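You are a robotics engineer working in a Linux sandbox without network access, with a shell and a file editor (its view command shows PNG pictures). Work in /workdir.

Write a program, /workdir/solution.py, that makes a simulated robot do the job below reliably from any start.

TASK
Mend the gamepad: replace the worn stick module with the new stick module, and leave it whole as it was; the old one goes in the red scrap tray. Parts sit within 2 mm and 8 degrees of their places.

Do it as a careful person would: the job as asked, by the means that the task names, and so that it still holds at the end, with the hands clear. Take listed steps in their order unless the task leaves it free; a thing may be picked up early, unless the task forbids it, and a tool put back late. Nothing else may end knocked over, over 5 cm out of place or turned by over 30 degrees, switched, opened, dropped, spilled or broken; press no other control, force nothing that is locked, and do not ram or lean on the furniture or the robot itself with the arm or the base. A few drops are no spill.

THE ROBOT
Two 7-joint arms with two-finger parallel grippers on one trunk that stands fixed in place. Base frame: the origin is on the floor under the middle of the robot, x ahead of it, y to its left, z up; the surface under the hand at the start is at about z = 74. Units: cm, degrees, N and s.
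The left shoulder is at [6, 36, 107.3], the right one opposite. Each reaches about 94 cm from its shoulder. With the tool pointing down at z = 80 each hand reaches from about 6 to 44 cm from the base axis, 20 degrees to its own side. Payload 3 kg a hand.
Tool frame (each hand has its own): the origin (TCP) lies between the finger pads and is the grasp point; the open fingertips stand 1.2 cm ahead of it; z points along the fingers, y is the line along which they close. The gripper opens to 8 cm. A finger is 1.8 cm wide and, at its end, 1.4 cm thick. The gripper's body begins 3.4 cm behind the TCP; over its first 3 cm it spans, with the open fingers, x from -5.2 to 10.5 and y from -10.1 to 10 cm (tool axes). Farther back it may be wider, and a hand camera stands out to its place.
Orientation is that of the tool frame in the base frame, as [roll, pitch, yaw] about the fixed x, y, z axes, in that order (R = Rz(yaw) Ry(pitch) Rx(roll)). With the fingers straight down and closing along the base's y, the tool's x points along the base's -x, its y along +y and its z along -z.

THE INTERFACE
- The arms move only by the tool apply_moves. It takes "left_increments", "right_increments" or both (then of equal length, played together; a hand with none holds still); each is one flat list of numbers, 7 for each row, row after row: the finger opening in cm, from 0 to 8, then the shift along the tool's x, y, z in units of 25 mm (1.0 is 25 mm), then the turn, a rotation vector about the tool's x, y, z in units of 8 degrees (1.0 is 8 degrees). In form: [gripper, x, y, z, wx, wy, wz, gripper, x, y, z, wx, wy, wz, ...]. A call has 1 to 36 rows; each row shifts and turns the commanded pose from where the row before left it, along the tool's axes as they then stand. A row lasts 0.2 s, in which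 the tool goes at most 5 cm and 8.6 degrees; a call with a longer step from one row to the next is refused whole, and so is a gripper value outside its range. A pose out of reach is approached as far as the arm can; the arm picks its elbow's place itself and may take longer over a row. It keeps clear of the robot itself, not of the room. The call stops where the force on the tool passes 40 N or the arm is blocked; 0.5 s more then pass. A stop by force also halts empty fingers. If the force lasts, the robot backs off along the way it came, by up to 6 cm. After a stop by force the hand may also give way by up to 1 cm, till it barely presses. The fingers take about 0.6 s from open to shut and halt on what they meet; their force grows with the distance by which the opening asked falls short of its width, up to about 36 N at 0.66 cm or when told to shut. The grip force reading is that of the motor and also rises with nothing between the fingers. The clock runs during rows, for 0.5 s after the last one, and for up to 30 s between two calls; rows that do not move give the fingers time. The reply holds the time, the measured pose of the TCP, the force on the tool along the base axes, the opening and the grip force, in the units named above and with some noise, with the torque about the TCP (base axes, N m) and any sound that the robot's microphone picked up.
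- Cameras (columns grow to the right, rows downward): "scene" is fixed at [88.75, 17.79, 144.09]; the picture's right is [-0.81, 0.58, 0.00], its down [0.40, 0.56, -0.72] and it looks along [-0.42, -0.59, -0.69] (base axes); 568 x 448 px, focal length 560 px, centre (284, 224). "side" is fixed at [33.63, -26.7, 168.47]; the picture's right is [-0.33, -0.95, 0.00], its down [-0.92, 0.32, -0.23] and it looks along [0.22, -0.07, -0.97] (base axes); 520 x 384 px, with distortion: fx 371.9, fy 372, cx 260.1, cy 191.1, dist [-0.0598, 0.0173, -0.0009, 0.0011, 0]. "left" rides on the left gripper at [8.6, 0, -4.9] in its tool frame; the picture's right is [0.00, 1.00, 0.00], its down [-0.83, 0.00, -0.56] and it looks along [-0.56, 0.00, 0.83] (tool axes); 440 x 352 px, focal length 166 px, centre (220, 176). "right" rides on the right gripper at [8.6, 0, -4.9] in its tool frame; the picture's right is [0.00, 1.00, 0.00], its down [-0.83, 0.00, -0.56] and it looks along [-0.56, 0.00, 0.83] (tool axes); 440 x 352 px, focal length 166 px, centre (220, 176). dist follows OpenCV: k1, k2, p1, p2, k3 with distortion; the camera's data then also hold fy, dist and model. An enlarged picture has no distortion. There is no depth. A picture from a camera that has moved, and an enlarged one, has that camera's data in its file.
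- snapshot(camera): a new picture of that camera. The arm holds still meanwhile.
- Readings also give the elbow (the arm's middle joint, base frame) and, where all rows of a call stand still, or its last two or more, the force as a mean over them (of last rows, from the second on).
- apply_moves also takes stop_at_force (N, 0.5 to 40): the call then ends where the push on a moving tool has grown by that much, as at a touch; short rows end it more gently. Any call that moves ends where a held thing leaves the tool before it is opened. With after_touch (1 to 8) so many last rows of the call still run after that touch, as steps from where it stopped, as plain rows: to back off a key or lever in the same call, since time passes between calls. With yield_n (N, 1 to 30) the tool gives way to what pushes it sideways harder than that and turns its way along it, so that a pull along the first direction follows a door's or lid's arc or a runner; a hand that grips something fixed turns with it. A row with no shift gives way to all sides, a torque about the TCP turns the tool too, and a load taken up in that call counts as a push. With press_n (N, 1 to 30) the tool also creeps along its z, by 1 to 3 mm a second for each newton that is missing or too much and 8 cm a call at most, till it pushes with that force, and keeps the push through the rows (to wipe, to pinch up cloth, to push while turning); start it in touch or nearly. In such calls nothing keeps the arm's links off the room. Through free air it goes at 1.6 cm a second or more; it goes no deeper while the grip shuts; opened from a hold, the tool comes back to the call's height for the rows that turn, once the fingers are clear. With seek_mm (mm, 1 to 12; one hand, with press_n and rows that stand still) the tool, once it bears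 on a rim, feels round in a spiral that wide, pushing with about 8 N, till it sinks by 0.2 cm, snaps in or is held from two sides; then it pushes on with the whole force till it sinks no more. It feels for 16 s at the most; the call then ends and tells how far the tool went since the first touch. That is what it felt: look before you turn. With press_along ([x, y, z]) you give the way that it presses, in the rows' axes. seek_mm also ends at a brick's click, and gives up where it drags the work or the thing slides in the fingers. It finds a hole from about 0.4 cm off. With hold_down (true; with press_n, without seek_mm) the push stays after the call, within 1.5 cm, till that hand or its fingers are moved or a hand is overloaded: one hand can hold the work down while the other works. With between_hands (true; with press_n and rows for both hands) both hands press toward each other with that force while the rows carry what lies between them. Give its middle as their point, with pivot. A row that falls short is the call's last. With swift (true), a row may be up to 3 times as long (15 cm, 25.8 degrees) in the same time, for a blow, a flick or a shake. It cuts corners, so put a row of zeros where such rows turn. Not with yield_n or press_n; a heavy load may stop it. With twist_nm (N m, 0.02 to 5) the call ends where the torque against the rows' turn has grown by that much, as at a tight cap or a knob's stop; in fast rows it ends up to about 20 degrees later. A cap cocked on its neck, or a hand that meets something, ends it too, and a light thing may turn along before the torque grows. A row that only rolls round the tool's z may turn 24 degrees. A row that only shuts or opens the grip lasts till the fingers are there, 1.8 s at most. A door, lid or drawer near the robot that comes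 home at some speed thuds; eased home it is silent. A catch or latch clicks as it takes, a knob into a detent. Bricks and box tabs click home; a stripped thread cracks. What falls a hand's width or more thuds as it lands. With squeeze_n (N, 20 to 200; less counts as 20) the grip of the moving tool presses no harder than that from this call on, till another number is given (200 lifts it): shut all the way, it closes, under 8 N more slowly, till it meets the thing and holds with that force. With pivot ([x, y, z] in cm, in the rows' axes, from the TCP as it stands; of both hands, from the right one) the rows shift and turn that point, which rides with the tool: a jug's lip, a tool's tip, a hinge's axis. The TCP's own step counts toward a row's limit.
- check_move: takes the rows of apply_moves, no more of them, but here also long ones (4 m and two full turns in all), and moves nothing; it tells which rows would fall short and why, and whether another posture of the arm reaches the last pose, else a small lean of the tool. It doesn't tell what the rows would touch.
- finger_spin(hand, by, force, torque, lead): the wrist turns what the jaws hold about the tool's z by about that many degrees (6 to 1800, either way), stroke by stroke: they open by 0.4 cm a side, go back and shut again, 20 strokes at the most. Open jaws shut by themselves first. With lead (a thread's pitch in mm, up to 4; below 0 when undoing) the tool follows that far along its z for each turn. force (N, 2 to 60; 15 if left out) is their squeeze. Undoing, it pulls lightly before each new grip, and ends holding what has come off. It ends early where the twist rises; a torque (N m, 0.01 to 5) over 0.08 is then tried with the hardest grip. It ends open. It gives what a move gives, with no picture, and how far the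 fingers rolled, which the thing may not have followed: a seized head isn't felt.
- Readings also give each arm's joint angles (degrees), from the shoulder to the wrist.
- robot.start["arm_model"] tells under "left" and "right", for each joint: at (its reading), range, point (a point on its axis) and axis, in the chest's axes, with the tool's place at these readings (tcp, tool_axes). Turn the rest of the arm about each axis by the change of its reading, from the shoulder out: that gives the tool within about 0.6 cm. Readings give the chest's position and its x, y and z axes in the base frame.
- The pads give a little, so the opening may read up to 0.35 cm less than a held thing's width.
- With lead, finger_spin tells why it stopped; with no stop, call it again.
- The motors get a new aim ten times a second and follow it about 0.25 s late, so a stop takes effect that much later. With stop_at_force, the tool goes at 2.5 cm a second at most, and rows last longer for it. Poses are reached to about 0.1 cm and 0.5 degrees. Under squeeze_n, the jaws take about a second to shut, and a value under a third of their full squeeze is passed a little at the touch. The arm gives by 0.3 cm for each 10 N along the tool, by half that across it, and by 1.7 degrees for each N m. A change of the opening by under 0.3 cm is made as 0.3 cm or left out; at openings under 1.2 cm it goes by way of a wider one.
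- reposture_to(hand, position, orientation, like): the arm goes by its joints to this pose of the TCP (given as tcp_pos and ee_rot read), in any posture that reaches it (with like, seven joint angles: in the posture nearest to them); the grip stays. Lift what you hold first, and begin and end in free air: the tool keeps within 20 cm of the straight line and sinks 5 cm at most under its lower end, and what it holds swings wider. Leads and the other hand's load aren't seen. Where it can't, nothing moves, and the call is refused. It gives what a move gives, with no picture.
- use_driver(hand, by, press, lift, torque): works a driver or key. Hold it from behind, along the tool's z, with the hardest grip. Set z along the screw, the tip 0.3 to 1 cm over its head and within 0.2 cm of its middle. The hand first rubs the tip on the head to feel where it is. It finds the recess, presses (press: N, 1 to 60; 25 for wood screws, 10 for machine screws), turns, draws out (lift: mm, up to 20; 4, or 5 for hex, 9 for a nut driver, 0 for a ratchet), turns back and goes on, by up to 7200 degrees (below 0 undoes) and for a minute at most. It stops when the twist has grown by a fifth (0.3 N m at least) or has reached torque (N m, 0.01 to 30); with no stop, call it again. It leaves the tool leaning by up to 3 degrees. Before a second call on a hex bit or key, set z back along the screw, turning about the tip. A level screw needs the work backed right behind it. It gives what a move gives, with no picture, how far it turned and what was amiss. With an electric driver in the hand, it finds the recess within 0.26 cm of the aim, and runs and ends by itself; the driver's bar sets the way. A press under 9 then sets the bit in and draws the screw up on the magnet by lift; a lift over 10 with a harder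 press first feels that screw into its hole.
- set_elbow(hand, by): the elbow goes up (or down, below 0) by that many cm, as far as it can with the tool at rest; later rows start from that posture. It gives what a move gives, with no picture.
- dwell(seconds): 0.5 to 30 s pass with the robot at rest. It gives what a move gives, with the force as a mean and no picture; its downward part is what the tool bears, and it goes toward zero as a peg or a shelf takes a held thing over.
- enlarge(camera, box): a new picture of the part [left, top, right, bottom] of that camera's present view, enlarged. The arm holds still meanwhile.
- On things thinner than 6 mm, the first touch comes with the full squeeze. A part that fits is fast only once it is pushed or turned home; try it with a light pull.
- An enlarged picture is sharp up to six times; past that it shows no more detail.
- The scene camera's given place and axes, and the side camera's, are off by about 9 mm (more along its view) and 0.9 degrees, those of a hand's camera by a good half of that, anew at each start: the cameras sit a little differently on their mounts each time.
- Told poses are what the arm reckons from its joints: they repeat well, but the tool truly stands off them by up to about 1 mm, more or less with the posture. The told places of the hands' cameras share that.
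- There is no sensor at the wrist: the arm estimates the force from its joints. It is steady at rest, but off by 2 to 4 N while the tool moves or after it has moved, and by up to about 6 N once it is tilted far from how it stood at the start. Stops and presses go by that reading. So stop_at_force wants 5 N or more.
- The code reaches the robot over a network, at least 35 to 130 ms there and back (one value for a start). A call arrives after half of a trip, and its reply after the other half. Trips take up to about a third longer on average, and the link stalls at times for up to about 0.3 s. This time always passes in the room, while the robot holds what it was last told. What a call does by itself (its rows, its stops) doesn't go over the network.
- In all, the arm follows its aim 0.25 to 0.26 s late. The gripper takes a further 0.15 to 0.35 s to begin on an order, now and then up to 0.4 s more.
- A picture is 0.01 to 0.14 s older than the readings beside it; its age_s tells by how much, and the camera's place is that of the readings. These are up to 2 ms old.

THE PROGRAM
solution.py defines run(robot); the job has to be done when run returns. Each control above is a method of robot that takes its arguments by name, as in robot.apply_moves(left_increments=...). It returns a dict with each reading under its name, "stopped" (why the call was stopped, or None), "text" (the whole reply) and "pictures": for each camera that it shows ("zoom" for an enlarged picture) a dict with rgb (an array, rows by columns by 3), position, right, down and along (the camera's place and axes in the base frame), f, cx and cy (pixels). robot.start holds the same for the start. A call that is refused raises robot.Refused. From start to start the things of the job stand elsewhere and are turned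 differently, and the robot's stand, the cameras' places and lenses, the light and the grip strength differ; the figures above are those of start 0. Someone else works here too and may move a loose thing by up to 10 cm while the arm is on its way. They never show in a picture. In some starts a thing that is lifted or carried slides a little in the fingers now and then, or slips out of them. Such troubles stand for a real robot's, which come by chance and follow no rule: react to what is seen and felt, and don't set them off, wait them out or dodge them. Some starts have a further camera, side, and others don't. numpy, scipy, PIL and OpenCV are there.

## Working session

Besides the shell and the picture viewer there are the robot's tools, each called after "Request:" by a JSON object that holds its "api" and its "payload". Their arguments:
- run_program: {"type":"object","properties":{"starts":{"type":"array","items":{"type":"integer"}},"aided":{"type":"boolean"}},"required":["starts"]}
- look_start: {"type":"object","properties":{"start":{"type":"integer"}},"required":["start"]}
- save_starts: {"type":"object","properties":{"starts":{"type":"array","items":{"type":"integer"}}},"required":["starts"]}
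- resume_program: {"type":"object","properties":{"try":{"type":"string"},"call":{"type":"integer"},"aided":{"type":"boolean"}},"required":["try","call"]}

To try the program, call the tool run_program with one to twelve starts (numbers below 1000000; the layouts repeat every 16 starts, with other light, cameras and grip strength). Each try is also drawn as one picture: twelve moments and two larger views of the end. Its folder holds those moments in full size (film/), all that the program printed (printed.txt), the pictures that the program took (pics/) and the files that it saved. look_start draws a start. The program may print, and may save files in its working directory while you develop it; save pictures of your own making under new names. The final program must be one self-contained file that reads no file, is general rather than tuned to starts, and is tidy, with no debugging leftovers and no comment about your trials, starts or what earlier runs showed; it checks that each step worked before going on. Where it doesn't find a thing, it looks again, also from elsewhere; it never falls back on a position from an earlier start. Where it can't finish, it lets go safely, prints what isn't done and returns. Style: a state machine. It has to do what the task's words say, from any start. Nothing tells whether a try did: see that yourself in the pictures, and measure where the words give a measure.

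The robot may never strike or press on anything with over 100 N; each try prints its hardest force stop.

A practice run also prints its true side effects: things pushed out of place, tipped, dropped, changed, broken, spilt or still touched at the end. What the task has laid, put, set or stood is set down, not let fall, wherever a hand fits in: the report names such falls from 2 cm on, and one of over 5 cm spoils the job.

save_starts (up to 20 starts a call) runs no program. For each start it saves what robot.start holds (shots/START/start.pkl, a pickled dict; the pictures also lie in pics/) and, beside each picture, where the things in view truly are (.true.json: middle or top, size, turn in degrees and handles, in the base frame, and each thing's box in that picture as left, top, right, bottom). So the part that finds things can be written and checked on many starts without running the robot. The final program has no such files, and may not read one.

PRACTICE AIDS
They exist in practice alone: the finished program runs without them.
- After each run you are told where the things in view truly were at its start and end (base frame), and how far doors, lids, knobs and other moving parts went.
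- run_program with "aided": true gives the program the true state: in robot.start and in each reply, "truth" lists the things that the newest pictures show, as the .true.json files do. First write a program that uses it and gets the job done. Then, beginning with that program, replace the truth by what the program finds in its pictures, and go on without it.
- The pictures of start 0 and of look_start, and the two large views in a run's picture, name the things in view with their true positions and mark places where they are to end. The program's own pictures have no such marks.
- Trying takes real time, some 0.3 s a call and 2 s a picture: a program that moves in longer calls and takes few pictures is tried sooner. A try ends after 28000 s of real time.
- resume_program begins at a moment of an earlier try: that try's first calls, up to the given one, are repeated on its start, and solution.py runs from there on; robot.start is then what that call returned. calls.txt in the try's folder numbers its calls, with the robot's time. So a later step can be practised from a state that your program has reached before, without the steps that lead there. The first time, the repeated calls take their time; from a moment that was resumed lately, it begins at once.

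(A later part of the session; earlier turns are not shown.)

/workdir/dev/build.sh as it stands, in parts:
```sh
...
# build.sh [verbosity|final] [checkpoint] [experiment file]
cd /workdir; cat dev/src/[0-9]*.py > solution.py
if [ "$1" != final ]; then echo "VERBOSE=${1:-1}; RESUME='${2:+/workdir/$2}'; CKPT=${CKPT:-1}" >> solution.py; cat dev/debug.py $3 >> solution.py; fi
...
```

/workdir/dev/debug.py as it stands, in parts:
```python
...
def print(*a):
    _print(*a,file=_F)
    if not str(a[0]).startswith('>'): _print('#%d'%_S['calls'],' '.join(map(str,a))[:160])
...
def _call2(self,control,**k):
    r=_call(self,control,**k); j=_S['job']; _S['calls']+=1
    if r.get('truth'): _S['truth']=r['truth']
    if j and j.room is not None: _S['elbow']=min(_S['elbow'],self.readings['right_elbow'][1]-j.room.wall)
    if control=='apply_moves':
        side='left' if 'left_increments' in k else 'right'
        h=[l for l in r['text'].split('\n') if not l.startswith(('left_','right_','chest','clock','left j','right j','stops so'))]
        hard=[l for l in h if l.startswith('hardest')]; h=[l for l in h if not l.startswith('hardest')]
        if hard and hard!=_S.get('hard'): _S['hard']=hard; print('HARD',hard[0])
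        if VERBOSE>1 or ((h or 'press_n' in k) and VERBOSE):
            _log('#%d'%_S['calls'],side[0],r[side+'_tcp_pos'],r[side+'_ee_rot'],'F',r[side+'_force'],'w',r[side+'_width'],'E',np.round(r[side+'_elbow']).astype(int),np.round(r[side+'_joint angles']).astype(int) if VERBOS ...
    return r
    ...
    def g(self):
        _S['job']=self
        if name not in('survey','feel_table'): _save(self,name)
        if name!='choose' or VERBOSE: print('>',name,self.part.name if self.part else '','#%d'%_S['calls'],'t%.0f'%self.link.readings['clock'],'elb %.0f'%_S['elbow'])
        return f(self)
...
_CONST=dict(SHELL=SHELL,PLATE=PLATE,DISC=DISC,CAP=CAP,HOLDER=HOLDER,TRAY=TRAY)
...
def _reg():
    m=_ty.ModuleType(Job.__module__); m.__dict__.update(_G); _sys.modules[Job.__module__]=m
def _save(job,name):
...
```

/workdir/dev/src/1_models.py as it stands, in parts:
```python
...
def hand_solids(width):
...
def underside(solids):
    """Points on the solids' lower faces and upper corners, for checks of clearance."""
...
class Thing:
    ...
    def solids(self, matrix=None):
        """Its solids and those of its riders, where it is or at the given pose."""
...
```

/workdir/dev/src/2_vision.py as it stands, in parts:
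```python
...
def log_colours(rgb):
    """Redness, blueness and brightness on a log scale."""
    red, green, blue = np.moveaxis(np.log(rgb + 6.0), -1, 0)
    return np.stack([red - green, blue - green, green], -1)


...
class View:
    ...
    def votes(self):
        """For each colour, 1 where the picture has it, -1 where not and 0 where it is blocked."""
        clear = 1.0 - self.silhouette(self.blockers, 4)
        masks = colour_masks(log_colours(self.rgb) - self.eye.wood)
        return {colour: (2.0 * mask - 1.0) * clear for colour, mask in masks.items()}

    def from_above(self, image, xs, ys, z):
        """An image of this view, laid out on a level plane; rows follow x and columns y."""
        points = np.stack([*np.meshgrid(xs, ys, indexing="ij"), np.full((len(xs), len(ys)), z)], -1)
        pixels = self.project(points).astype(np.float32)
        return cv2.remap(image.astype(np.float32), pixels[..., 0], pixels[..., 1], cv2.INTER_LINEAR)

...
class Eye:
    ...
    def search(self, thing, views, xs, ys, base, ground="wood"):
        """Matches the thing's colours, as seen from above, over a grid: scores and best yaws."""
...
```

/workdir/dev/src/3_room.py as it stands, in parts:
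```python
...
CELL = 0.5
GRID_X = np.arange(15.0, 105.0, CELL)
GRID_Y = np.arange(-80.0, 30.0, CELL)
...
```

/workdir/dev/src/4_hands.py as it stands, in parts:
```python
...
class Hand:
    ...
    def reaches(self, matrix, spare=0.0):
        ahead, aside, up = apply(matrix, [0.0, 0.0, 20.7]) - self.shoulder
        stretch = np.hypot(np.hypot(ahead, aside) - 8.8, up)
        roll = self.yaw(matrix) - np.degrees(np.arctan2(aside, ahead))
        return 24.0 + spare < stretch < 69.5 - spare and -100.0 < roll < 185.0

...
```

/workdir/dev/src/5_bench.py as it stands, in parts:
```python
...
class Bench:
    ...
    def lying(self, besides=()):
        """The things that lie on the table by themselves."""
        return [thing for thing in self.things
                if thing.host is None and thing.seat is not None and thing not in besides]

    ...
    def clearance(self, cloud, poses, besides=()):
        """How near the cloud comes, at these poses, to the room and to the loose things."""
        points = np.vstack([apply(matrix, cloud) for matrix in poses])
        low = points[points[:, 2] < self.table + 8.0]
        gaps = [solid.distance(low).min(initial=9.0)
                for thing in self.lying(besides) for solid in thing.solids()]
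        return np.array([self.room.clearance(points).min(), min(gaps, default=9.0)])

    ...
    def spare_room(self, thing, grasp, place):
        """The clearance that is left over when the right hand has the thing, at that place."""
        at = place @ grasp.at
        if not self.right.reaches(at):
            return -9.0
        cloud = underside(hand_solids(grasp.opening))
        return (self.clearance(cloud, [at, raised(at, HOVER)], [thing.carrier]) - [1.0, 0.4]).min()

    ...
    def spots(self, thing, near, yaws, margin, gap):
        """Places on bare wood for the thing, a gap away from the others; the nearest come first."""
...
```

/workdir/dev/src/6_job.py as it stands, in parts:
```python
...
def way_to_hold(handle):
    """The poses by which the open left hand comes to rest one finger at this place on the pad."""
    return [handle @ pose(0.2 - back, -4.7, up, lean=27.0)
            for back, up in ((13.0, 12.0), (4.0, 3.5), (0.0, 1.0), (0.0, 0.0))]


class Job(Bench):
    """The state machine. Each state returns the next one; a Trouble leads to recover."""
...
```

```bash
cd /workdir; F='s/E \[[^]]*\]//; s/stopped in row [0-9]* (right hand)//; s/; the commanded.*//'; echo 9; sed -n 1,22p runs/039_start9/log.txt | sed "$F" | cut -c1-230; grep -n -A14 "^> park faceplate" runs/039_start9/log.txt | sed "$F" | cut -c1-200; grep -A32 "^> take_up faceplate" runs/039_start9/log.txt | head -40 | sed "$F" | cut -c1-200; echo 10;  sed -n 4,20p runs/039_start10/log.txt | cut -c1-230
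```

```text
9
> survey  #3 t6 elb 99
> feel_table  #10 t13 elb 99
   #17 r [42.25, -37.99, 75.23] [179.9, -0.2, -179.8] F [0.3, -0.3, 0.0] w 0.0   {} : TOUCH
> calibrate  #18 t32 elb 27
   f1 fit gamepad (56.61 -44.39 74.03 y-79.6 t0.0) d [ 0.37 -0.14  0.  ] [ 0.   0.  -1.6] gamep 0.96 direc 1.00 facep 1.00 left  1.00 right 0.94 all 0.98 T[-0.9  0.4] y-80.0 t0 [ 0.02 -0.09  0.55 -0.04 -0.22 -0.16]
   f2 fit gamepad (55.62 -44.05 74.03 y-79.6 t0.0) d [-0.52 -0.91  0.  ] [0. 0. 0.] gamep 0.95 direc 1.00 facep 1.00 left  1.00 right 0.96 all 0.99 T[0. 0.] y-80.0 t0 [ 0.33 -0.82  0.03  0.12 -0.14 -0.14]
   f3 fit gamepad (55.62 -44.05 74.03 y-79.6 t0.0) d [0. 0. 0.] [0.  0.  0.1] gamep 0.95 direc 0.99 facep 1.00 left  1.00 right 1.00 all 0.99 T[0. 0.] y-80.0 t0 [ 0.25 -0.79  0.03  0.17  0.01 -0.15]
   f4 fit gamepad (55.61 -44.07 74.03 y-79.0 t0.0) d [ 0.02 -0.01  0.  ] [0.  0.  0.5] gamep 0.95 direc 0.98 facep 1.00 left  1.00 right 0.98 all 0.99 T[0.1 0.1] y-80.0 t0 [ 0.38 -0.74  0.07  0.31  0.02 -0.74]
   f5 fit gamepad (55.62 -44.06 74.03 y-79.4 t0.0) d [-0.01  0.01  0.  ] [ 0.   0.  -0.4] gamep 0.95 direc 0.99 facep 1.00 left  1.00 right 0.99 all 0.99 T[0. 0.] y-80.0 t0 [ 0.36 -0.77  0.06  0.23 -0.1  -0.38]
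   f6 fit gamepad (55.63 -44.05 74.03 y-79.9 t0.0) d [-0.01  0.01  0.  ] [ 0.   0.  -0.4] gamep 0.92 direc 0.99 facep 0.96 left  0.94 right 0.92 all 0.95 T[0. 0.] y-80.0 t0 [ 0.37 -0.78  0.07  0.21 -0.31  0.01]
calibrate: the views of the pad do not agree
> recover  #38 t59 elb 26
> survey  #43 t70 elb 26
> feel_table  #50 t77 elb 26
   #59 r [42.19, -38.02, 75.24] [-180.0, 0.0, -180.0] F [0.1, -2.4, 1.1] w 0.0   {} : TOUCH
> calibrate  #60 t100 elb 26
   f7 fit gamepad (56.64 -44.41 74.04 y-79.7 t0.0) d [ 0.4  -0.11  0.  ] [ 0.   0.  -1.7] gamep 0.97 direc 0.97 facep 1.00 left  1.00 right 0.97 all 0.99 T[-1.   0.4] y-80.0 t0 [ 0.03 -0.09  0.53 -0.13 -0.3  -0.22]
   f8 fit gamepad (55.68 -43.98 74.04 y-79.7 t0.0) d [-0.6  -0.87  0.  ] [0.  0.  0.1] gamep 0.95 direc 0.97 facep 1.00 left  1.00 right 0.98 all 0.98 T[-0.  -0.1] y-80.0 t0 [ 0.42 -0.81  0.03  0.02 -0.23 -0.22]
   f9 fit gamepad (55.67 -44.01 74.04 y-78.7 t0.0) d [ 0.03 -0.02  0.  ] [0.  0.  0.9] gamep 0.95 direc 0.97 facep 1.00 left  1.00 right 1.00 all 0.99 T[-0.  0.] y-80.0 t0 [-0.15 -0.9  -0.01 -0.12  1.01 -0.54]
   f10 fit gamepad (55.66 -44.05 74.04 y-78.0 t0.0) d [ 0.03 -0.02  0.  ] [0.  0.  0.8] gamep 0.96 direc 0.98 facep 1.00 left  1.00 right 0.99 all 0.99 T[0.  0.1] y-80.0 t0 [ 0.05 -0.86  0.02  0.01  1.   -1.43]
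   f11 fit gamepad (55.64 -44.07 74.04 y-77.6 t0.0) d [ 0.02 -0.02  0.  ] [0.  0.  0.3] gamep 0.94 direc 0.98 facep 1.00 left  1.00 right 0.99 all 0.99 T[0.  0.1] y-80.0 t0 [ 0.09 -0.84  0.03  0.08  1.08 -1.77]
   f12 fit gamepad (55.63 -44.05 74.04 y-78.2 t0.0) d [-0.02 -0.01  0.  ] [ 0.   0.  -0.5] gamep 0.93 direc 0.99 facep 1.00 left  1.00 right 1.00 all 0.98 T[0.  0.1] y-80.0 t0 [ 0.16 -0.78  0.04  0.18  0.75 -1.36]
60:> park faceplate #233 t381 elb 23
61-   f26 HAND faceplate (46.02 -37.85 79.01 y-107.4 t0.6) d [ 0.09 -0.08 -0.04] [-0.5 -0.2 -1.3] facep 0.74 all 0.74 T[ 0.1  0.1 -0. ] y-108.0 t0 
62-   f27 HAND faceplate (46.04 -37.70 78.96 y-106.7 t0.1) d [-0.06 -0.11 -0.09] [-0.1 -0.1 -0.5] facep 0.77 all 0.77 T[ 0.1 -0.   0. ] y-108.0 t0 
63-   f28 HAND faceplate (46.03 -37.69 78.96 y-106.6 t0.2) d [ 0.11 -0.11  0.38] [-0.2 -0.  -0.4] facep 0.77 all 0.77 T[ 0.1 -0.   0. ] y-108.0 t0 
64-   f29 HAND faceplate (45.76 -39.09 79.14 y-106.4 t0.8) d [0.96 0.02 0.45] [ 0.5 -0.6 -0.2] facep 0.35 all 0.35 T[ 0.3  1.4 -0.2] y-108.0 t0 
65-   f30 HAND faceplate (46.04 -37.68 78.96 y-106.5 t0.1) d [ 0.47 -0.11 -0.08] [-0.1 -0.  -0.3] facep 0.76 all 0.76 T[ 0.1 -0.   0. ] y-108.0 t0 
66-   #237 r [30.89, 3.46, 75.98] [-179.6, 20.2, -104.7] F [1.8, -2.4, 0.9] w 5.35   {} : TOUCH
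67-   f31 fit faceplate (30.93 4.52 74.04 y-103.6 t0.0) d [-0.35 -0.21  0.  ] [0.  0.  2.5] facep 0.47 all 0.47 T[ 0.2 -0.3] y-107.0 t0 
68-   f32 fit faceplate (30.93 4.52 74.04 y-103.6 t0.0) d [0.05 0.05 0.  ] [ 0.   0.  -1.6] facep 0.47 all 0.47 T[ 0.2 -0.3] y-107.0 t0 
69-   f33 fit faceplate (30.94 4.52 74.04 y-103.8 t0.0) d [-0.01 -0.11  0.  ] [ 0.   0.  -1.8] facep 0.49 all 0.49 T[ 0.2 -0.3] y-107.0 t0 
70-   f34 fit faceplate (30.48 2.86 74.04 y-104.3 t0.0) d [ 0.3  -0.31  0.  ] [ 0.   0.  -2.3] facep 0.24 all 0.24 T[0.6 1.3] y-107.0 t0 
71-   f35 fit faceplate (31.00 4.65 74.04 y-103.4 t0.0) d [ 0.89 -0.13  0.  ] [ 0.   0.  -1.4] facep 0.46 all 0.46 T[ 0.1 -0.4] y-107.0 t0 
72-   f36 fit faceplate (31.16 4.31 74.04 y-105.0 t0.0) d [0.15 0.16 0.  ] [ 0.  0. -3.] facep 0.58 all 0.58 T[-0.1 -0.1] y-107.0 t0 
73-park: the faceplate has been moved
74-> recover faceplate #248 t400 elb 23
> take_up faceplate #364 t594 elb 23
   f53 fit faceplate (29.44 4.92 74.04 y-108.0 t0.0) d [-0.56  0.01  0.  ] [ 0.   0.  -3.3] facep 0.15 all 0.15 T[ 1.7 -0.7] y-107.0 t0 
   f54 fit faceplate (31.08 4.41 74.04 y-104.8 t0.0) d [-0.01  0.13  0.  ] [ 0.   0.  -2.8] facep 0.55 all 0.55 T[ 0.  -0.2] y-107.0 t0 
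   #376 r [30.95, 3.92, 75.61] [180.0, 0.1, -104.8] F [0.3, -2.1, 1.6] w 7.0   {} : TOUCH
take_up: the right hand was stopped: : the force on the tool changed by as much as was asked
> recover faceplate #376 t613 elb 23
> choose faceplate #377 t614 elb 23
   f55 fit faceplate (29.43 4.15 74.04 y-104.8 t0.0) d [-0.06 -0.03  0.  ] [ 0.   0.  -2.8] facep 0.76 all 0.76 T[1.7 0. ] y-107.0 t0 
> take_up faceplate #384 t623 elb 23
   f56 fit faceplate (29.36 4.16 74.04 y-104.9 t0.0) d [ 0.01 -0.06  0.  ] [ 0.   0.  -0.1] facep 0.08 all 0.08 T[1.7 0. ] y-107.0 t0 
   f57 fit faceplate (30.95 4.49 74.04 y-103.8 t0.0) d [0.1  0.09 0.  ] [ 0.   0.  -1.8] facep 0.50 all 0.50 T[ 0.2 -0.3] y-107.0 t0 
   f58 fit faceplate (30.95 4.45 74.04 y-103.7 t0.0) d [0.01 0.11 0.  ] [ 0.   0.  -1.7] facep 0.51 all 0.51 T[ 0.2 -0.3] y-107.0 t0 
   f59 fit faceplate (30.45 2.63 74.04 y-104.0 t0.0) d [ 0.53 -0.28  0.  ] [ 0.  0. -2.] facep 0.25 all 0.25 T[0.6 1.6] y-107.0 t0 
   f60 fit faceplate (31.05 5.03 74.04 y-104.6 t0.0) d [ 0.93 -0.27  0.  ] [ 0.   0.  -2.6] facep 0.35 all 0.35 T[ 0.1 -0.8] y-107.0 t0 
   f61 fit faceplate (30.98 4.39 74.04 y-104.7 t0.0) d [0.06 0.16 0.  ] [ 0.   0.  -2.7] facep 0.66 all 0.66 T[ 0.1 -0.2] y-107.0 t0 
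take_up: the faceplate has been moved
> recover faceplate #397 t637 elb 23
> choose faceplate #397 t637 elb 23
   f62 fit faceplate (29.35 4.16 74.04 y-104.7 t0.0) d [-0.09  0.09  0.  ] [ 0.   0.  -2.7] facep 0.70 all 0.70 T[1.7 0. ] y-107.0 t0 
> take_up faceplate #403 t646 elb 23
   f63 fit faceplate (29.52 4.85 74.04 y-105.7 t0.0) d [-0.71 -0.01  0.  ] [ 0.  0. -1.] facep 0.15 all 0.15 T[ 1.6 -0.6] y-107.0 t0 
   f64 fit faceplate (30.95 4.47 74.04 y-103.7 t0.0) d [-0.08  0.13  0.  ] [ 0.   0.  -1.7] facep 0.55 all 0.55 T[ 0.1 -0.3] y-107.0 t0 
   f65 fit faceplate (30.92 4.47 74.04 y-103.7 t0.0) d [-0.    0.08  0.  ] [ 0.   0.  -1.7] facep 0.51 all 0.51 T[ 0.2 -0.3] y-107.0 t0 
   f66 fit faceplate (30.63 2.67 74.04 y-104.7 t0.0) d [0.41 0.08 0.  ] [ 0.   0.  -2.7] facep 0.27 all 0.27 T[0.5 1.5] y-107.0 t0 
   f67 fit faceplate (31.03 5.05 74.04 y-104.5 t0.0) d [ 0.92 -0.29  0.  ] [ 0.   0.  -2.5] facep 0.36 all 0.36 T[ 0.1 -0.9] y-107.0 t0 
   f68 fit faceplate (31.01 4.39 74.04 y-104.7 t0.0) d [0.07 0.19 0.  ] [ 0.   0.  -2.7] facep 0.65 all 0.65 T[ 0.1 -0.2] y-107.0 t0 
take_up: the faceplate has been moved
> recover faceplate #416 t660 elb 23
> choose faceplate #416 t660 elb 23
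   f69 fit faceplate (29.31 4.23 74.04 y-104.8 t0.0) d [-0.16  0.11  0.  ] [ 0.   0.  -2.8] facep 0.67 all 0.67 T[ 1.8 -0. ] y-107.0 t0 
> take_up faceplate #422 t668 elb 23
   f70 fit faceplate (29.50 4.85 74.04 y-106.1 t0.0) d [-0.66  0.02  0.  ] [ 0.   0.  -1.3] facep 0.15 all 0.15 T[ 1.6 -0.7] y-107.0 t0 
   f71 fit faceplate (30.94 4.47 74.04 y-103.7 t0.0) d [ 0.01 -0.03  0.  ] [ 0.   0.  -1.7] facep 0.51 all 0.51 T[ 0.2 -0.3] y-107.0 t0 
   f72 fit faceplate (30.95 4.48 74.04 y-103.7 t0.0) d [-0.01  0.11  0.  ] [ 0.   0.  -1.7] facep 0.50 all 0.50 T[ 0.2 -0.3] y-107.0 t0 
   f73 fit faceplate (30.48 2.64 74.04 y-103.7 t0.0) d [ 0.52 -0.26  0.  ] [ 0.   0.  -1.7] facep 0.25 all 0.25 T[0.6 1.6] y-107.0 t0 
   f74 fit faceplate (31.05 5.06 74.04 y-104.5 t0.0) d [ 0.9  -0.27  0.  ] [ 0.   0.  -2.5] facep 0.35 all 0.35 T[ 0.  -0.9] y-107.0 t0 
   f75 fit faceplate (30.95 4.39 74.04 y-104.2 t0.0) d [0.07 0.13 0.  ] [ 0.   0.  -2.2] facep 0.79 all 0.79 T[ 0.1 -0.2] y-107.0 t0 
take_up: the faceplate has been moved
> recover faceplate #435 t682 elb 23
> choose faceplate #435 t682 elb 23
10
> calibrate  #16 t29 elb 23
   f1 fit gamepad (69.30 -40.32 74.06 y-20.6 t0.0) d [ 0.38 -0.21  0.  ] [ 0.   0.  -2.6] gamep 0.95 direc 0.91 facep 1.00 left  1.00 right 1.00 all 0.98 T[ 0.4 -0.1] y-21.0 t0 [ 0.02  0.05 -0.43 -0.32 -0.34 -0.24]
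   f2 fit gamepad (69.75 -40.38 74.06 y-20.6 t0.0) d [0.45 0.1  0.  ] [ 0.  0. -0.] gamep 0.93 direc 0.93 facep 0.99 left  1.00 right 1.00 all 0.97 T[-0. -0.] y-21.0 t0 [-0.12  0.6  -0.15 -0.03 -0.24 -0.14]
   f3 fit gamepad (69.72 -40.40 74.06 y-20.9 t0.0) d [-0.02 -0.03  0.  ] [ 0.   0.  -0.4] gamep 0.84 direc 0.97 facep 1.00 left  0.99 right 1.00 all 0.96 T[-0. -0.] y-21.0 t0 [-0.48  0.33 -0.27 -0.49  0.14  0.47]
   f4 fit gamepad (69.71 -40.40 74.06 y-21.1 t0.0) d [-0.   -0.01  0.  ] [ 0.   0.  -0.2] gamep 0.94 direc 0.94 facep 0.97 left  0.98 right 0.99 all 0.96 T[ 0. -0.] y-21.0 t0 [-0.3   0.67 -0.14  0.17 -0.18  0.45]
   f5 fit gamepad (69.72 -40.42 74.06 y-21.2 t0.0) d [ 0.02 -0.02  0.  ] [ 0.   0.  -0.1] gamep 0.82 direc 0.96 facep 0.97 left  1.00 right 0.99 all 0.95 T[-0. -0.] y-21.0 t0 [-0.25  0.63 -0.17  0.09 -0.31  0.47]
   f6 fit gamepad (69.74 -40.43 74.06 y-20.9 t0.0) d [0.01 0.   0.  ] [0.  0.  0.3] gamep 0.85 direc 0.93 facep 0.96 left  1.00 right 0.98 all 0.94 T[-0. -0.] y-21.0 t0 [-0.29  0.61 -0.16  0.06 -0.14  0.25]
calibrate: the views of the pad do not agree
> recover  #37 t57 elb 20
> survey  #42 t68 elb 20
> feel_table  #48 t74 elb 20
   #53 r [59.54, -30.52, 75.24] [-179.9, 0.0, -179.9] F [-0.6, -0.6, 0.0] w 0.0 E [ 30 -33 129]  {} stopped in row 13 (right hand): TOUCH
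> calibrate  #54 t89 elb 20
   f7 fit gamepad (69.29 -40.37 74.04 y-20.6 t0.0) d [ 0.39 -0.27  0.  ] [ 0.   0.  -2.6] gamep 0.95 direc 0.91 facep 0.99 left  1.00 right 1.00 all 0.98 T[ 0.4 -0.1] y-21.0 t0 [ 0.02  0.04 -0.39 -0.19 -0.35 -0.25]
   f8 fit gamepad (69.74 -40.45 74.04 y-20.5 t0.0) d [0.45 0.08 0.  ] [0. 0. 0.] gamep 0.96 direc 0.94 facep 0.99 left  1.00 right 1.00 all 0.98 T[-0.  0.] y-21.0 t0 [-0.16  0.57 -0.12  0.04 -0.22 -0.13]
   f9 fit gamepad (69.73 -40.45 74.04 y-20.6 t0.0) d [-0.01 -0.    0.  ] [ 0.  0. -0.] gamep 0.89 direc 0.94 facep 1.00 left  1.00 right 1.00 all 0.97 T[-0.  0.] y-21.0 t0 [-0.24  0.43 -0.18 -0.19 -0.09 -0.06]
   f10 fit gamepad (69.72 -40.45 74.04 y-20.6 t0.0) d [-0.01  0.    0.  ] [ 0.  0. -0.] gamep 0.96 direc 0.96 facep 1.00 left  1.00 right 1.00 all 0.99 T[-0.  0.] y-21.0 t0 [-0.27  0.59 -0.14  0.09 -0.02 -0.04]
```

View /workdir/runs/039_start9/film.png

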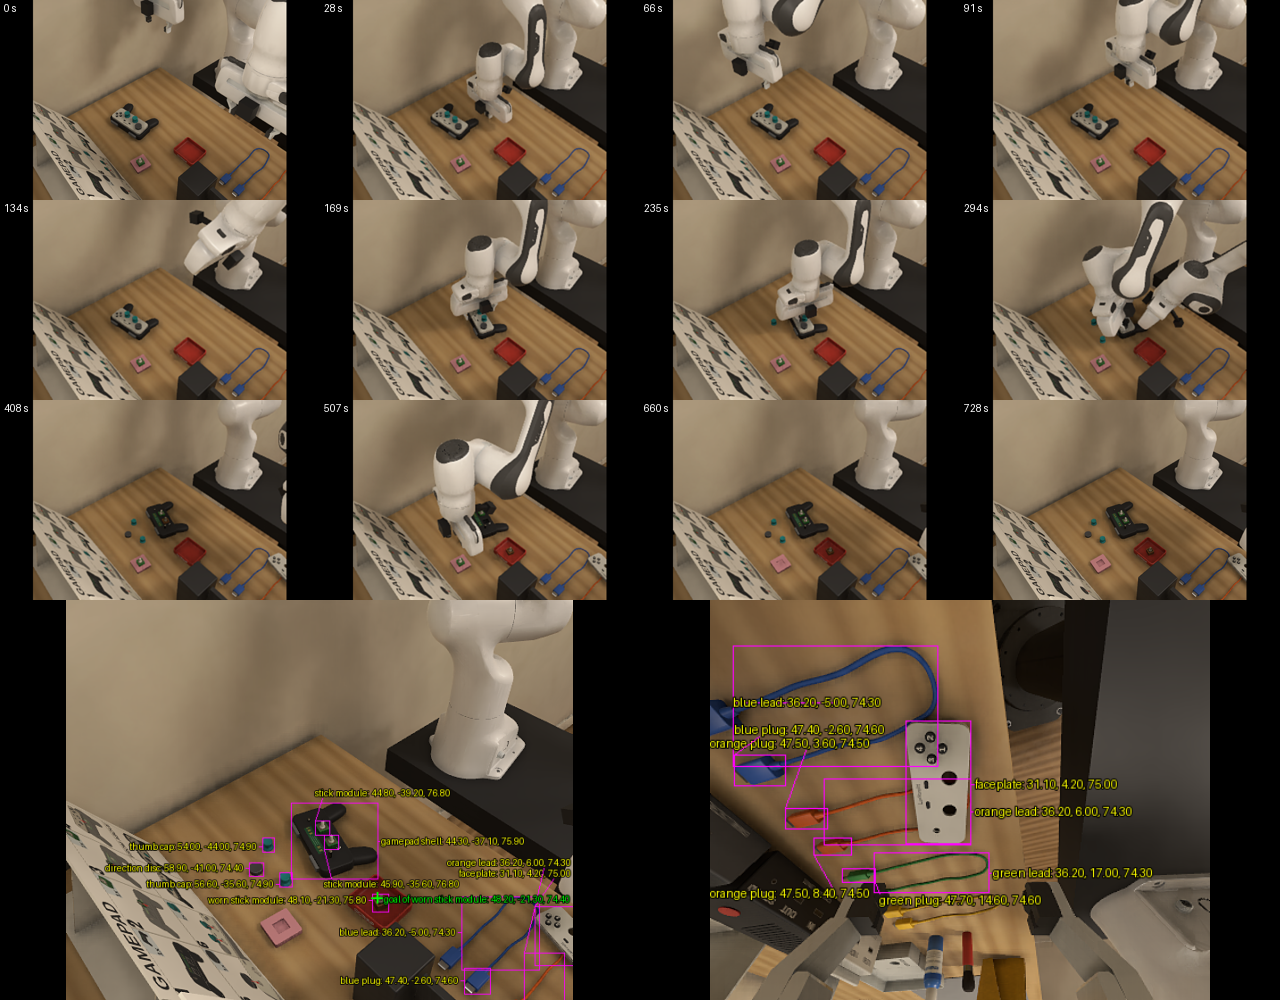

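```bash
cd /workdir; cat > dev/ck.py <<'E'
import glob,os,sys
os.chdir('/workdir')
src=''.join(open(f).read() for f in sorted(glob.glob('dev/src/[0-9]*.py')))
os.makedirs('/tmp/ckw',exist_ok=True); os.chdir('/tmp/ckw')
exec(src+"VERBOSE=0; RESUME=''; CKPT=0\n"+open('/workdir/dev/debug.py').read().replace("_sys.modules[Job.__module__]=m","_sys.modules[Job.__module__]=m; _sys.modules['solution']=m"))
os.chdir('/workdir'); print=_print
import pickle as pk,gzip
class FakeRobot:
    start=pk.load(open('shots/0/start.pkl','rb'))
def load(path):
    class U(pk.Unpickler):
        def persistent_load(s,k): return FakeRobot if k=='robot' else [] if k=='empty' else dict(FakeRobot.start) if k=='readings' else _CONST[k]
        def find_class(s,m,n): return globals()[n] if n in ('Job','Link','Hand','Eye','Room','Thing','Part','Solid','Grasp','View') else super().find_class(m,n)
    return U(gzip.open(path,'rb')).load()[0]
def draw(job,marks=(),k=8):
    h=np.minimum(job.room.height,28); im=np.zeros((*h.shape,3),'u1'); im[:]=(255-h*7)[...,None]; im[job.room.bare>0]=(200,235,255)
    im=cv2.resize(im,None,fx=k*CELL,fy=k*CELL,interpolation=cv2.INTER_NEAREST)
    def px(p): p=np.atleast_2d(p); return np.c_[(p[:,1]-GRID_Y[0])*k,(p[:,0]-GRID_X[0])*k].astype(np.int32)
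    for t in job.lying():
        for s in t.solids(): cv2.polylines(im,[px(s.points[:32])],True,(0,0,0),1)
    for p,c in marks: cv2.circle(im,tuple(int(v) for v in px(p)[0]),2,c,-1)
    for x in range(20,100,10): cv2.line(im,(0,int((x-GRID_X[0])*k)),(12,int((x-GRID_X[0])*k)),(0,0,255))
    im=im[::-1,::-1][int(10*k):int(83*k),int(20*k):int(100*k)].copy()
    return im
E
cat > dev/t8.py <<'E'
exec(open('/workdir/dev/ck.py').read())
ims=[]
for path in sys.argv[1:]:
    job=load(path); pad=job.pad; marks=[]
    print(path,'wall',job.room.wall,'edge',job.room.edge)
    for place in job.spots(pad,pad.pose,[-92.],1.5,1.5):
        why=(0,160,0)
        for part in job.covers+job.modules:
            if job.spare_room(pad,part.off_grasp,place@part.home)<.5: why=(255,0,0)
        if why==(0,160,0):
          for part in job.covers+job.modules:
            if part.tight:
                way=way_to_hold(place@part.hold); g=job.clearance(underside(hand_solids(8.0)),way,[pad])-[1,.4]
                if not job.left.reaches(way[-1],3) or place[0,3]<43: why=(0,0,255); break
                if g[0]<.5: why=(255,0,255)
                elif g[1]<.5 and why==(0,160,0): why=(0,200,255)
        marks.append((place[:3,3],why))
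    ims.append(draw(job,marks,7))
cv2.imwrite('dev/v.png',np.vstack([np.hstack(ims[i:i+2]) for i in range(0,len(ims),2)]))
E
ls runs/039_start{9,12,14,11}/ck_0[3-9]*; python dev/t8.py $(ls runs/039_start9/ck_0[7-9]* | head -1) runs/039_start12/ck_040.pkl $(ls runs/039_start14/ck_03* | tail -1) $(ls runs/039_start11/ck_03* | tail -1)
```

```text
runs/039_start11/ck_037.pkl
runs/039_start11/ck_041.pkl
runs/039_start11/ck_059.pkl
runs/039_start11/ck_065.pkl
runs/039_start11/ck_082.pkl
runs/039_start11/ck_089.pkl
runs/039_start11/ck_094.pkl
runs/039_start12/ck_036.pkl
runs/039_start12/ck_040.pkl
runs/039_start12/ck_042.pkl
runs/039_start12/ck_043.pkl
runs/039_start12/ck_044.pkl
runs/039_start12/ck_045.pkl
runs/039_start12/ck_046.pkl
runs/039_start12/ck_047.pkl
runs/039_start12/ck_048.pkl
runs/039_start12/ck_049.pkl
runs/039_start12/ck_050.pkl
runs/039_start12/ck_051.pkl
runs/039_start12/ck_052.pkl
runs/039_start12/ck_053.pkl
runs/039_start12/ck_054.pkl
runs/039_start12/ck_055.pkl
runs/039_start14/ck_038.pkl
runs/039_start14/ck_042.pkl
runs/039_start14/ck_064.pkl
runs/039_start14/ck_070.pkl
runs/039_start14/ck_087.pkl
runs/039_start14/ck_094.pkl
runs/039_start9/ck_038.pkl
runs/039_start9/ck_060.pkl
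runs/039_start9/ck_079.pkl
runs/039_start9/ck_083.pkl
runs/039_start9/ck_079.pkl wall -63.0 edge 17.75
runs/039_start12/ck_040.pkl wall -53.5 edge 23.5
runs/039_start14/ck_038.pkl wall -59.0 edge 33.5
runs/039_start11/ck_037.pkl wall -54.0 edge 33.5
```

View /workdir/dev/v.png

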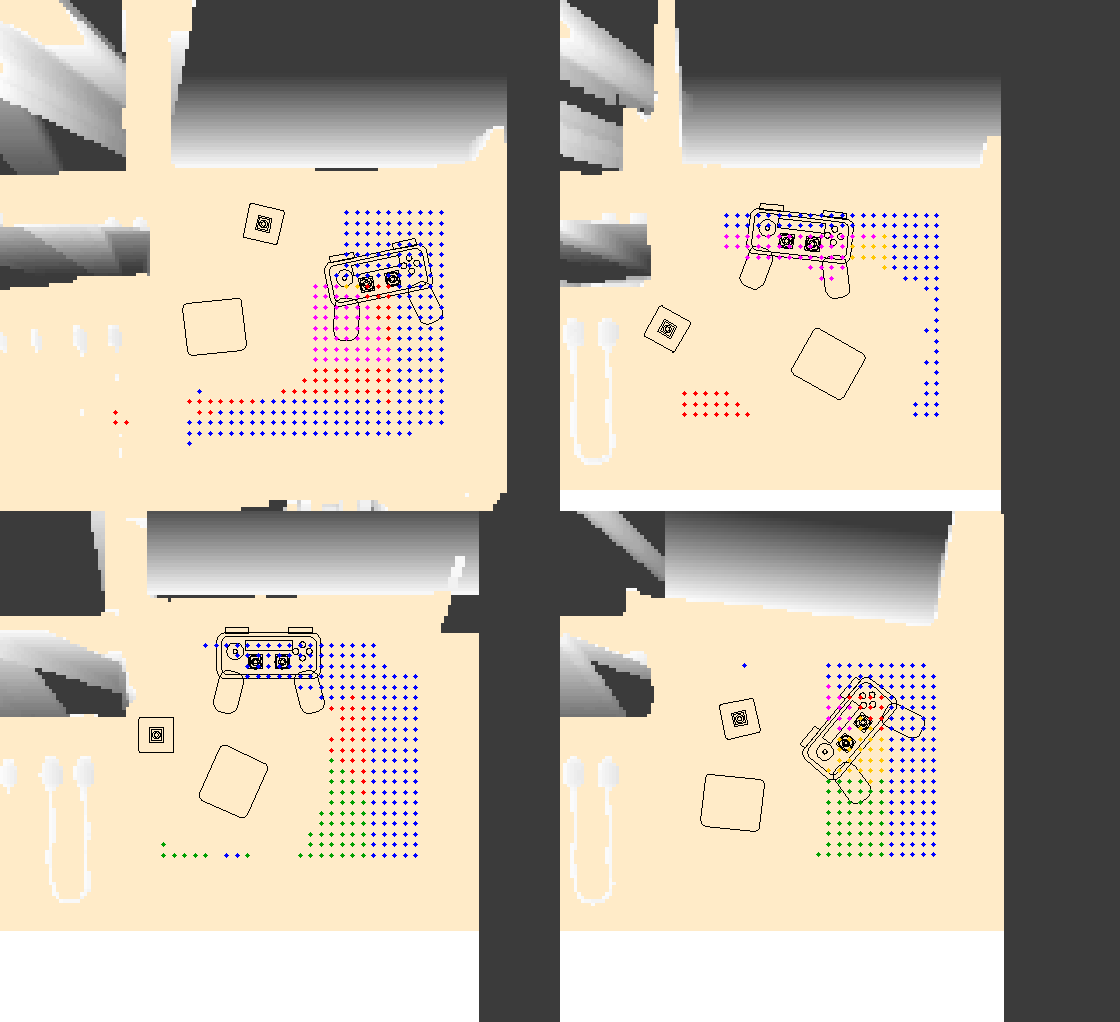

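```bash
cd /workdir; cat > dev/t9.py <<'E'
exec(open('/workdir/dev/ck.py').read())
import re
ims=[]
for d in sorted(glob.glob('runs/038*')+glob.glob('runs/039*'),key=lambda s:int(s.split('start')[1])):
    n=int(re.search(r'> calibrate +#(\d+)',open(d+'/log.txt').read()).group(1))
    job=load(d+'/ck_%03d.pkl'%n); v=job.survey_views[0]
    xs=np.arange(15,55,.25); rgb=v.from_above(v.rgb,xs,np.arange(-52.0,-5.0,0.5),job.table); plan=np.log(rgb+6)
    steps=np.percentile(np.abs(plan[3:]-plan[:-3]).sum(2),35,axis=1)
    pk_=[(float(xs[i]),round(float(steps[i]),2)) for i in range(1,len(steps)-1) if steps[i]>0.2 and steps[i]>=steps[max(0,i-4):i+5].max()]
    print(d,job.room.edge,job.room.wall,pk_)
    ims.append(cv2.resize(v.rgb.clip(0,255).astype('u1')[...,::-1],None,fx=.7,fy=.7))
ims=ims[:16]
cv2.imwrite('dev/v.png',np.vstack([np.hstack(ims[i:i+4]) for i in range(0,16,4)]))
E
python dev/t9.py
```

```text
runs/038_start1 32.75 -54.0 [(15.25, 1.57), (17.5, 1.23), (32.5, 1.28), (49.75, 0.22)]
runs/038_start2 27.75 -53.5 [(17.25, 1.52), (27.25, 1.54), (36.25, 0.21)]
runs/038_start3 38.0 -58.5 [(15.75, 2.19), (18.0, 1.68), (37.75, 0.84), (47.0, 0.2)]
runs/038_start4 23.5 -52.0 [(16.0, 1.99), (18.25, 1.52), (23.0, 1.64), (31.75, 0.22), (40.0, 0.21), (47.5, 0.27)]
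runs/038_start5 38.5 -57.0 [(16.25, 1.8), (18.25, 0.95), (38.0, 0.92)]
runs/038_start6 23.0 -53.0 [(15.5, 2.02), (17.75, 1.63), (22.75, 2.03), (49.75, 0.23)]
runs/039_start6 23.0 -53.5 [(15.5, 2.07), (17.75, 1.68), (22.75, 2.06), (34.25, 0.2), (49.5, 0.25)]
runs/039_start7 33.0 -63.5 [(15.5, 2.1), (18.0, 1.65), (32.75, 1.97), (42.0, 0.21), (50.0, 0.21)]
runs/039_start8 38.0 -54.5 [(15.5, 1.59), (17.75, 1.67), (38.0, 0.47), (46.75, 0.2)]
runs/039_start9 24.25 -64.0 [(16.75, 1.97), (18.75, 1.53), (24.0, 2.31), (33.25, 0.21), (41.5, 0.22), (53.75, 0.24)]
runs/039_start10 43.0 -58.0 [(15.75, 1.7), (18.0, 1.16), (42.5, 0.91)]
runs/039_start11 33.75 -53.5 [(16.25, 1.51), (18.75, 1.33), (33.5, 0.79), (42.25, 0.22), (50.75, 0.21)]
runs/039_start12 23.5 -53.0 [(16.0, 1.84), (18.25, 1.51), (23.25, 2.3), (32.0, 0.22)]
runs/039_start13 23.5 -54.0 [(16.0, 1.94), (18.25, 1.47), (23.0, 1.39), (32.0, 0.21), (40.5, 0.25), (48.25, 0.22)]
runs/039_start14 33.0 -58.5 [(15.5, 1.79), (17.75, 1.03), (32.75, 1.29)]
runs/039_start15 22.5 -54.0 [(17.25, 1.82), (22.25, 2.13), (31.0, 0.21), (39.75, 0.2), (47.75, 0.28)]
```

View /workdir/dev/v.png

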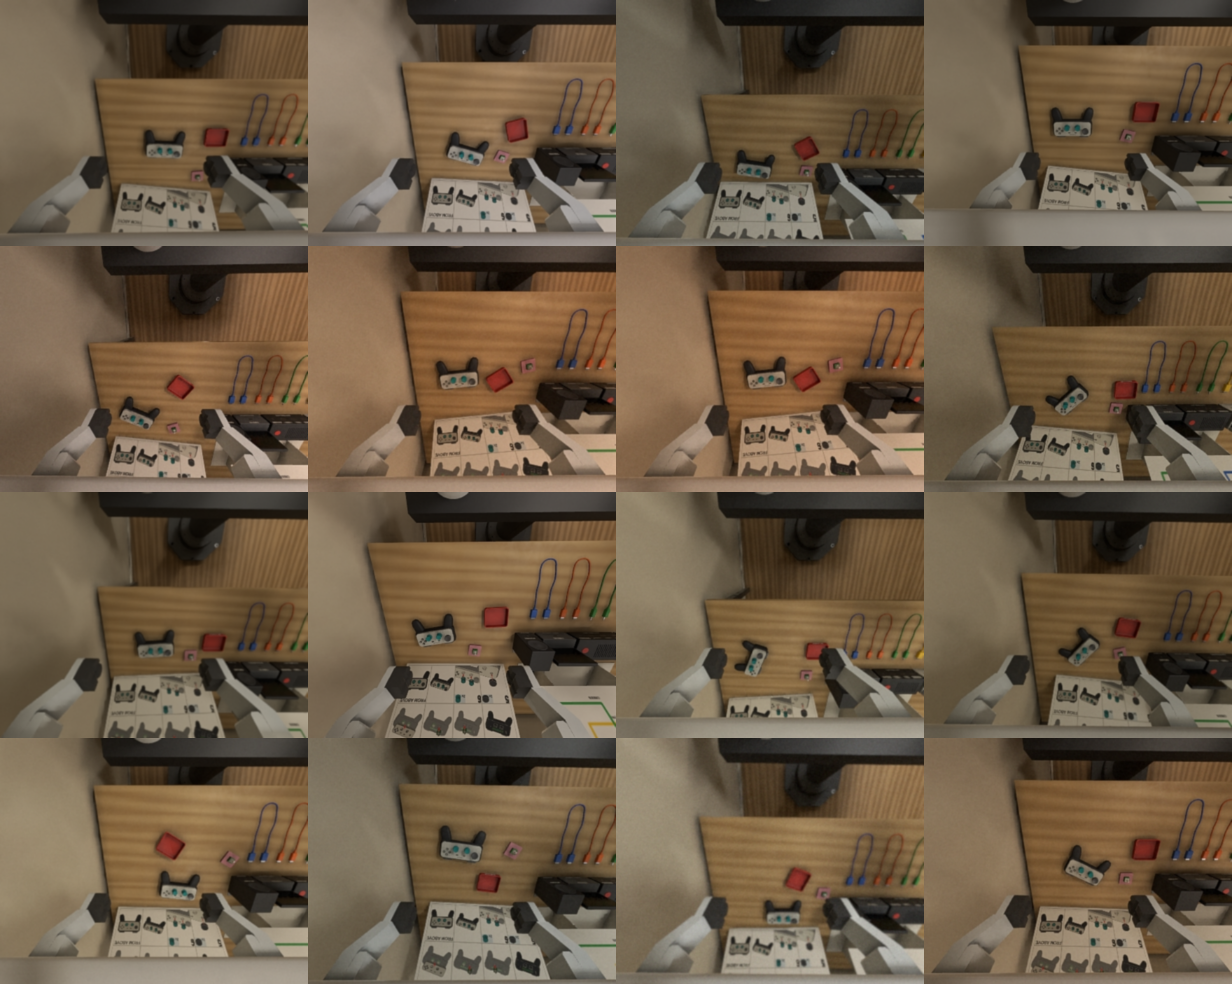

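```bash
cd /workdir; cat > dev/t9.py <<'E'
exec(open('/workdir/dev/ck.py').read())
import re
ims=[]
for d in sorted(glob.glob('runs/038*')+glob.glob('runs/039*'),key=lambda s:int(s.split('start')[1])):
    n=int(re.search(r'> calibrate +#(\d+)',open(d+'/log.txt').read()).group(1))
    job=load(d+'/ck_%03d.pkl'%n); v=job.survey_views[0]; e=job.room.edge
    xs=np.arange(15,55,.5); w=v.from_above(v.votes()['wood'],xs,np.arange(-51.0,-46.0,0.5),job.table).mean(1)
    c=log_colours(v.from_above(v.rgb,xs,np.arange(-51.0,-46.0,0.5),job.table)).mean(1)-job.eye.wood
    i=int((e-15)/.5)
    print(d[5:],e,''.join(str(int((a+1)*4.99)) for a in w),c[i-5],c[i+4])
    ims.append(cv2.resize((v.votes()['wood']*127+127).astype('u1'),None,fx=.7,fy=.7))
cv2.imwrite('dev/v.png',np.vstack([np.hstack(ims[i:i+4]) for i in range(0,16,4)]))
E
python dev/t9.py
```

```text
038_start1 32.75 22233345555555566555544332222211111799999999999999999999999999999999999999999999 [-0.12  0.18 -0.03] [ 0.02 -0.07  0.05]
038_start2 27.75 33344577778888777665544336999999999999999999999999999999999999999999999999999999 [-0.09  0.14 -0.21] [ 0.02 -0.07  0.01]
038_start3 38.0 12222233333344455665544321000000000000000000009999999999999999999999999999999999 [-0.12  0.21 -0.14] [ 0.01 -0.03 -0.09]
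038_start4 23.5 55566789999888877999999999999999999999999999999999999999999999999999999999999999 [-0.04  0.06 -0.52] [ 0.03 -0.08 -0.08]
038_start5 38.5 22223335566666677777776643332100000000000000002999999999999999999999999999999999 [-0.12  0.21 -0.12] [ 0.01 -0.04 -0.09]
038_start6 23.0 33445657777777769999999999999999999999999999999999999999999999999999999999999999 [-0.03  0.03 -0.62] [ 0.02 -0.09 -0.07]
039_start6 23.0 33345668867776768999999999999999999999999999999999999999999999999999999999999999 [-0.02  0.02 -0.64] [ 0.03 -0.09 -0.06]
039_start7 33.0 11212234555545555656666677655433222299999999999999999999999999999999999999999999 [-0.1   0.17 -0.22] [ 0.01 -0.06  0.04]
039_start8 38.0 22345578888877665433321110000000000000000000029999999999999999999999999999999999 [-0.12  0.2   0.01] [ 0.02 -0.06 -0.05]
039_start9 24.25 22222345689999999999999999999999999999999999999999999999999999999999999987665410 [-0.06  0.12 -0.36] [ 0.02 -0.06  0.06]
039_start10 43.0 11112222222233444444443333222221111111111111111111000017999999999999999999999999 [-0.12  0.19 -0.42] [ 0.03 -0.06 -0.15]
039_start11 33.75 34434455776666655544332110000000000006999999999999999999999999999999999999999999 [-0.13  0.21  0.04] [ 0.02 -0.06  0.02]
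039_start12 23.5 32222233443333343999999999999999999999999999999999999999999999999999999999999999 [-0.02  0.04 -0.75] [ 0.04 -0.08 -0.1 ]
039_start13 23.5 33345668888888788999999999999999999999999999999999999999999999999999999999999999 [-0.04  0.05 -0.57] [ 0.03 -0.07 -0.08]
039_start14 33.0 11222333344456666677654332210000000299999999999999999999999999999999999999999999 [-0.12  0.2  -0.06] [ 0.02 -0.05 -0.04]
039_start15 22.5 33344576665565699999999999999999999999999999999999999999999999999999999999999999 [-0.03  0.03 -0.67] [ 0.03 -0.1  -0.1 ]
```

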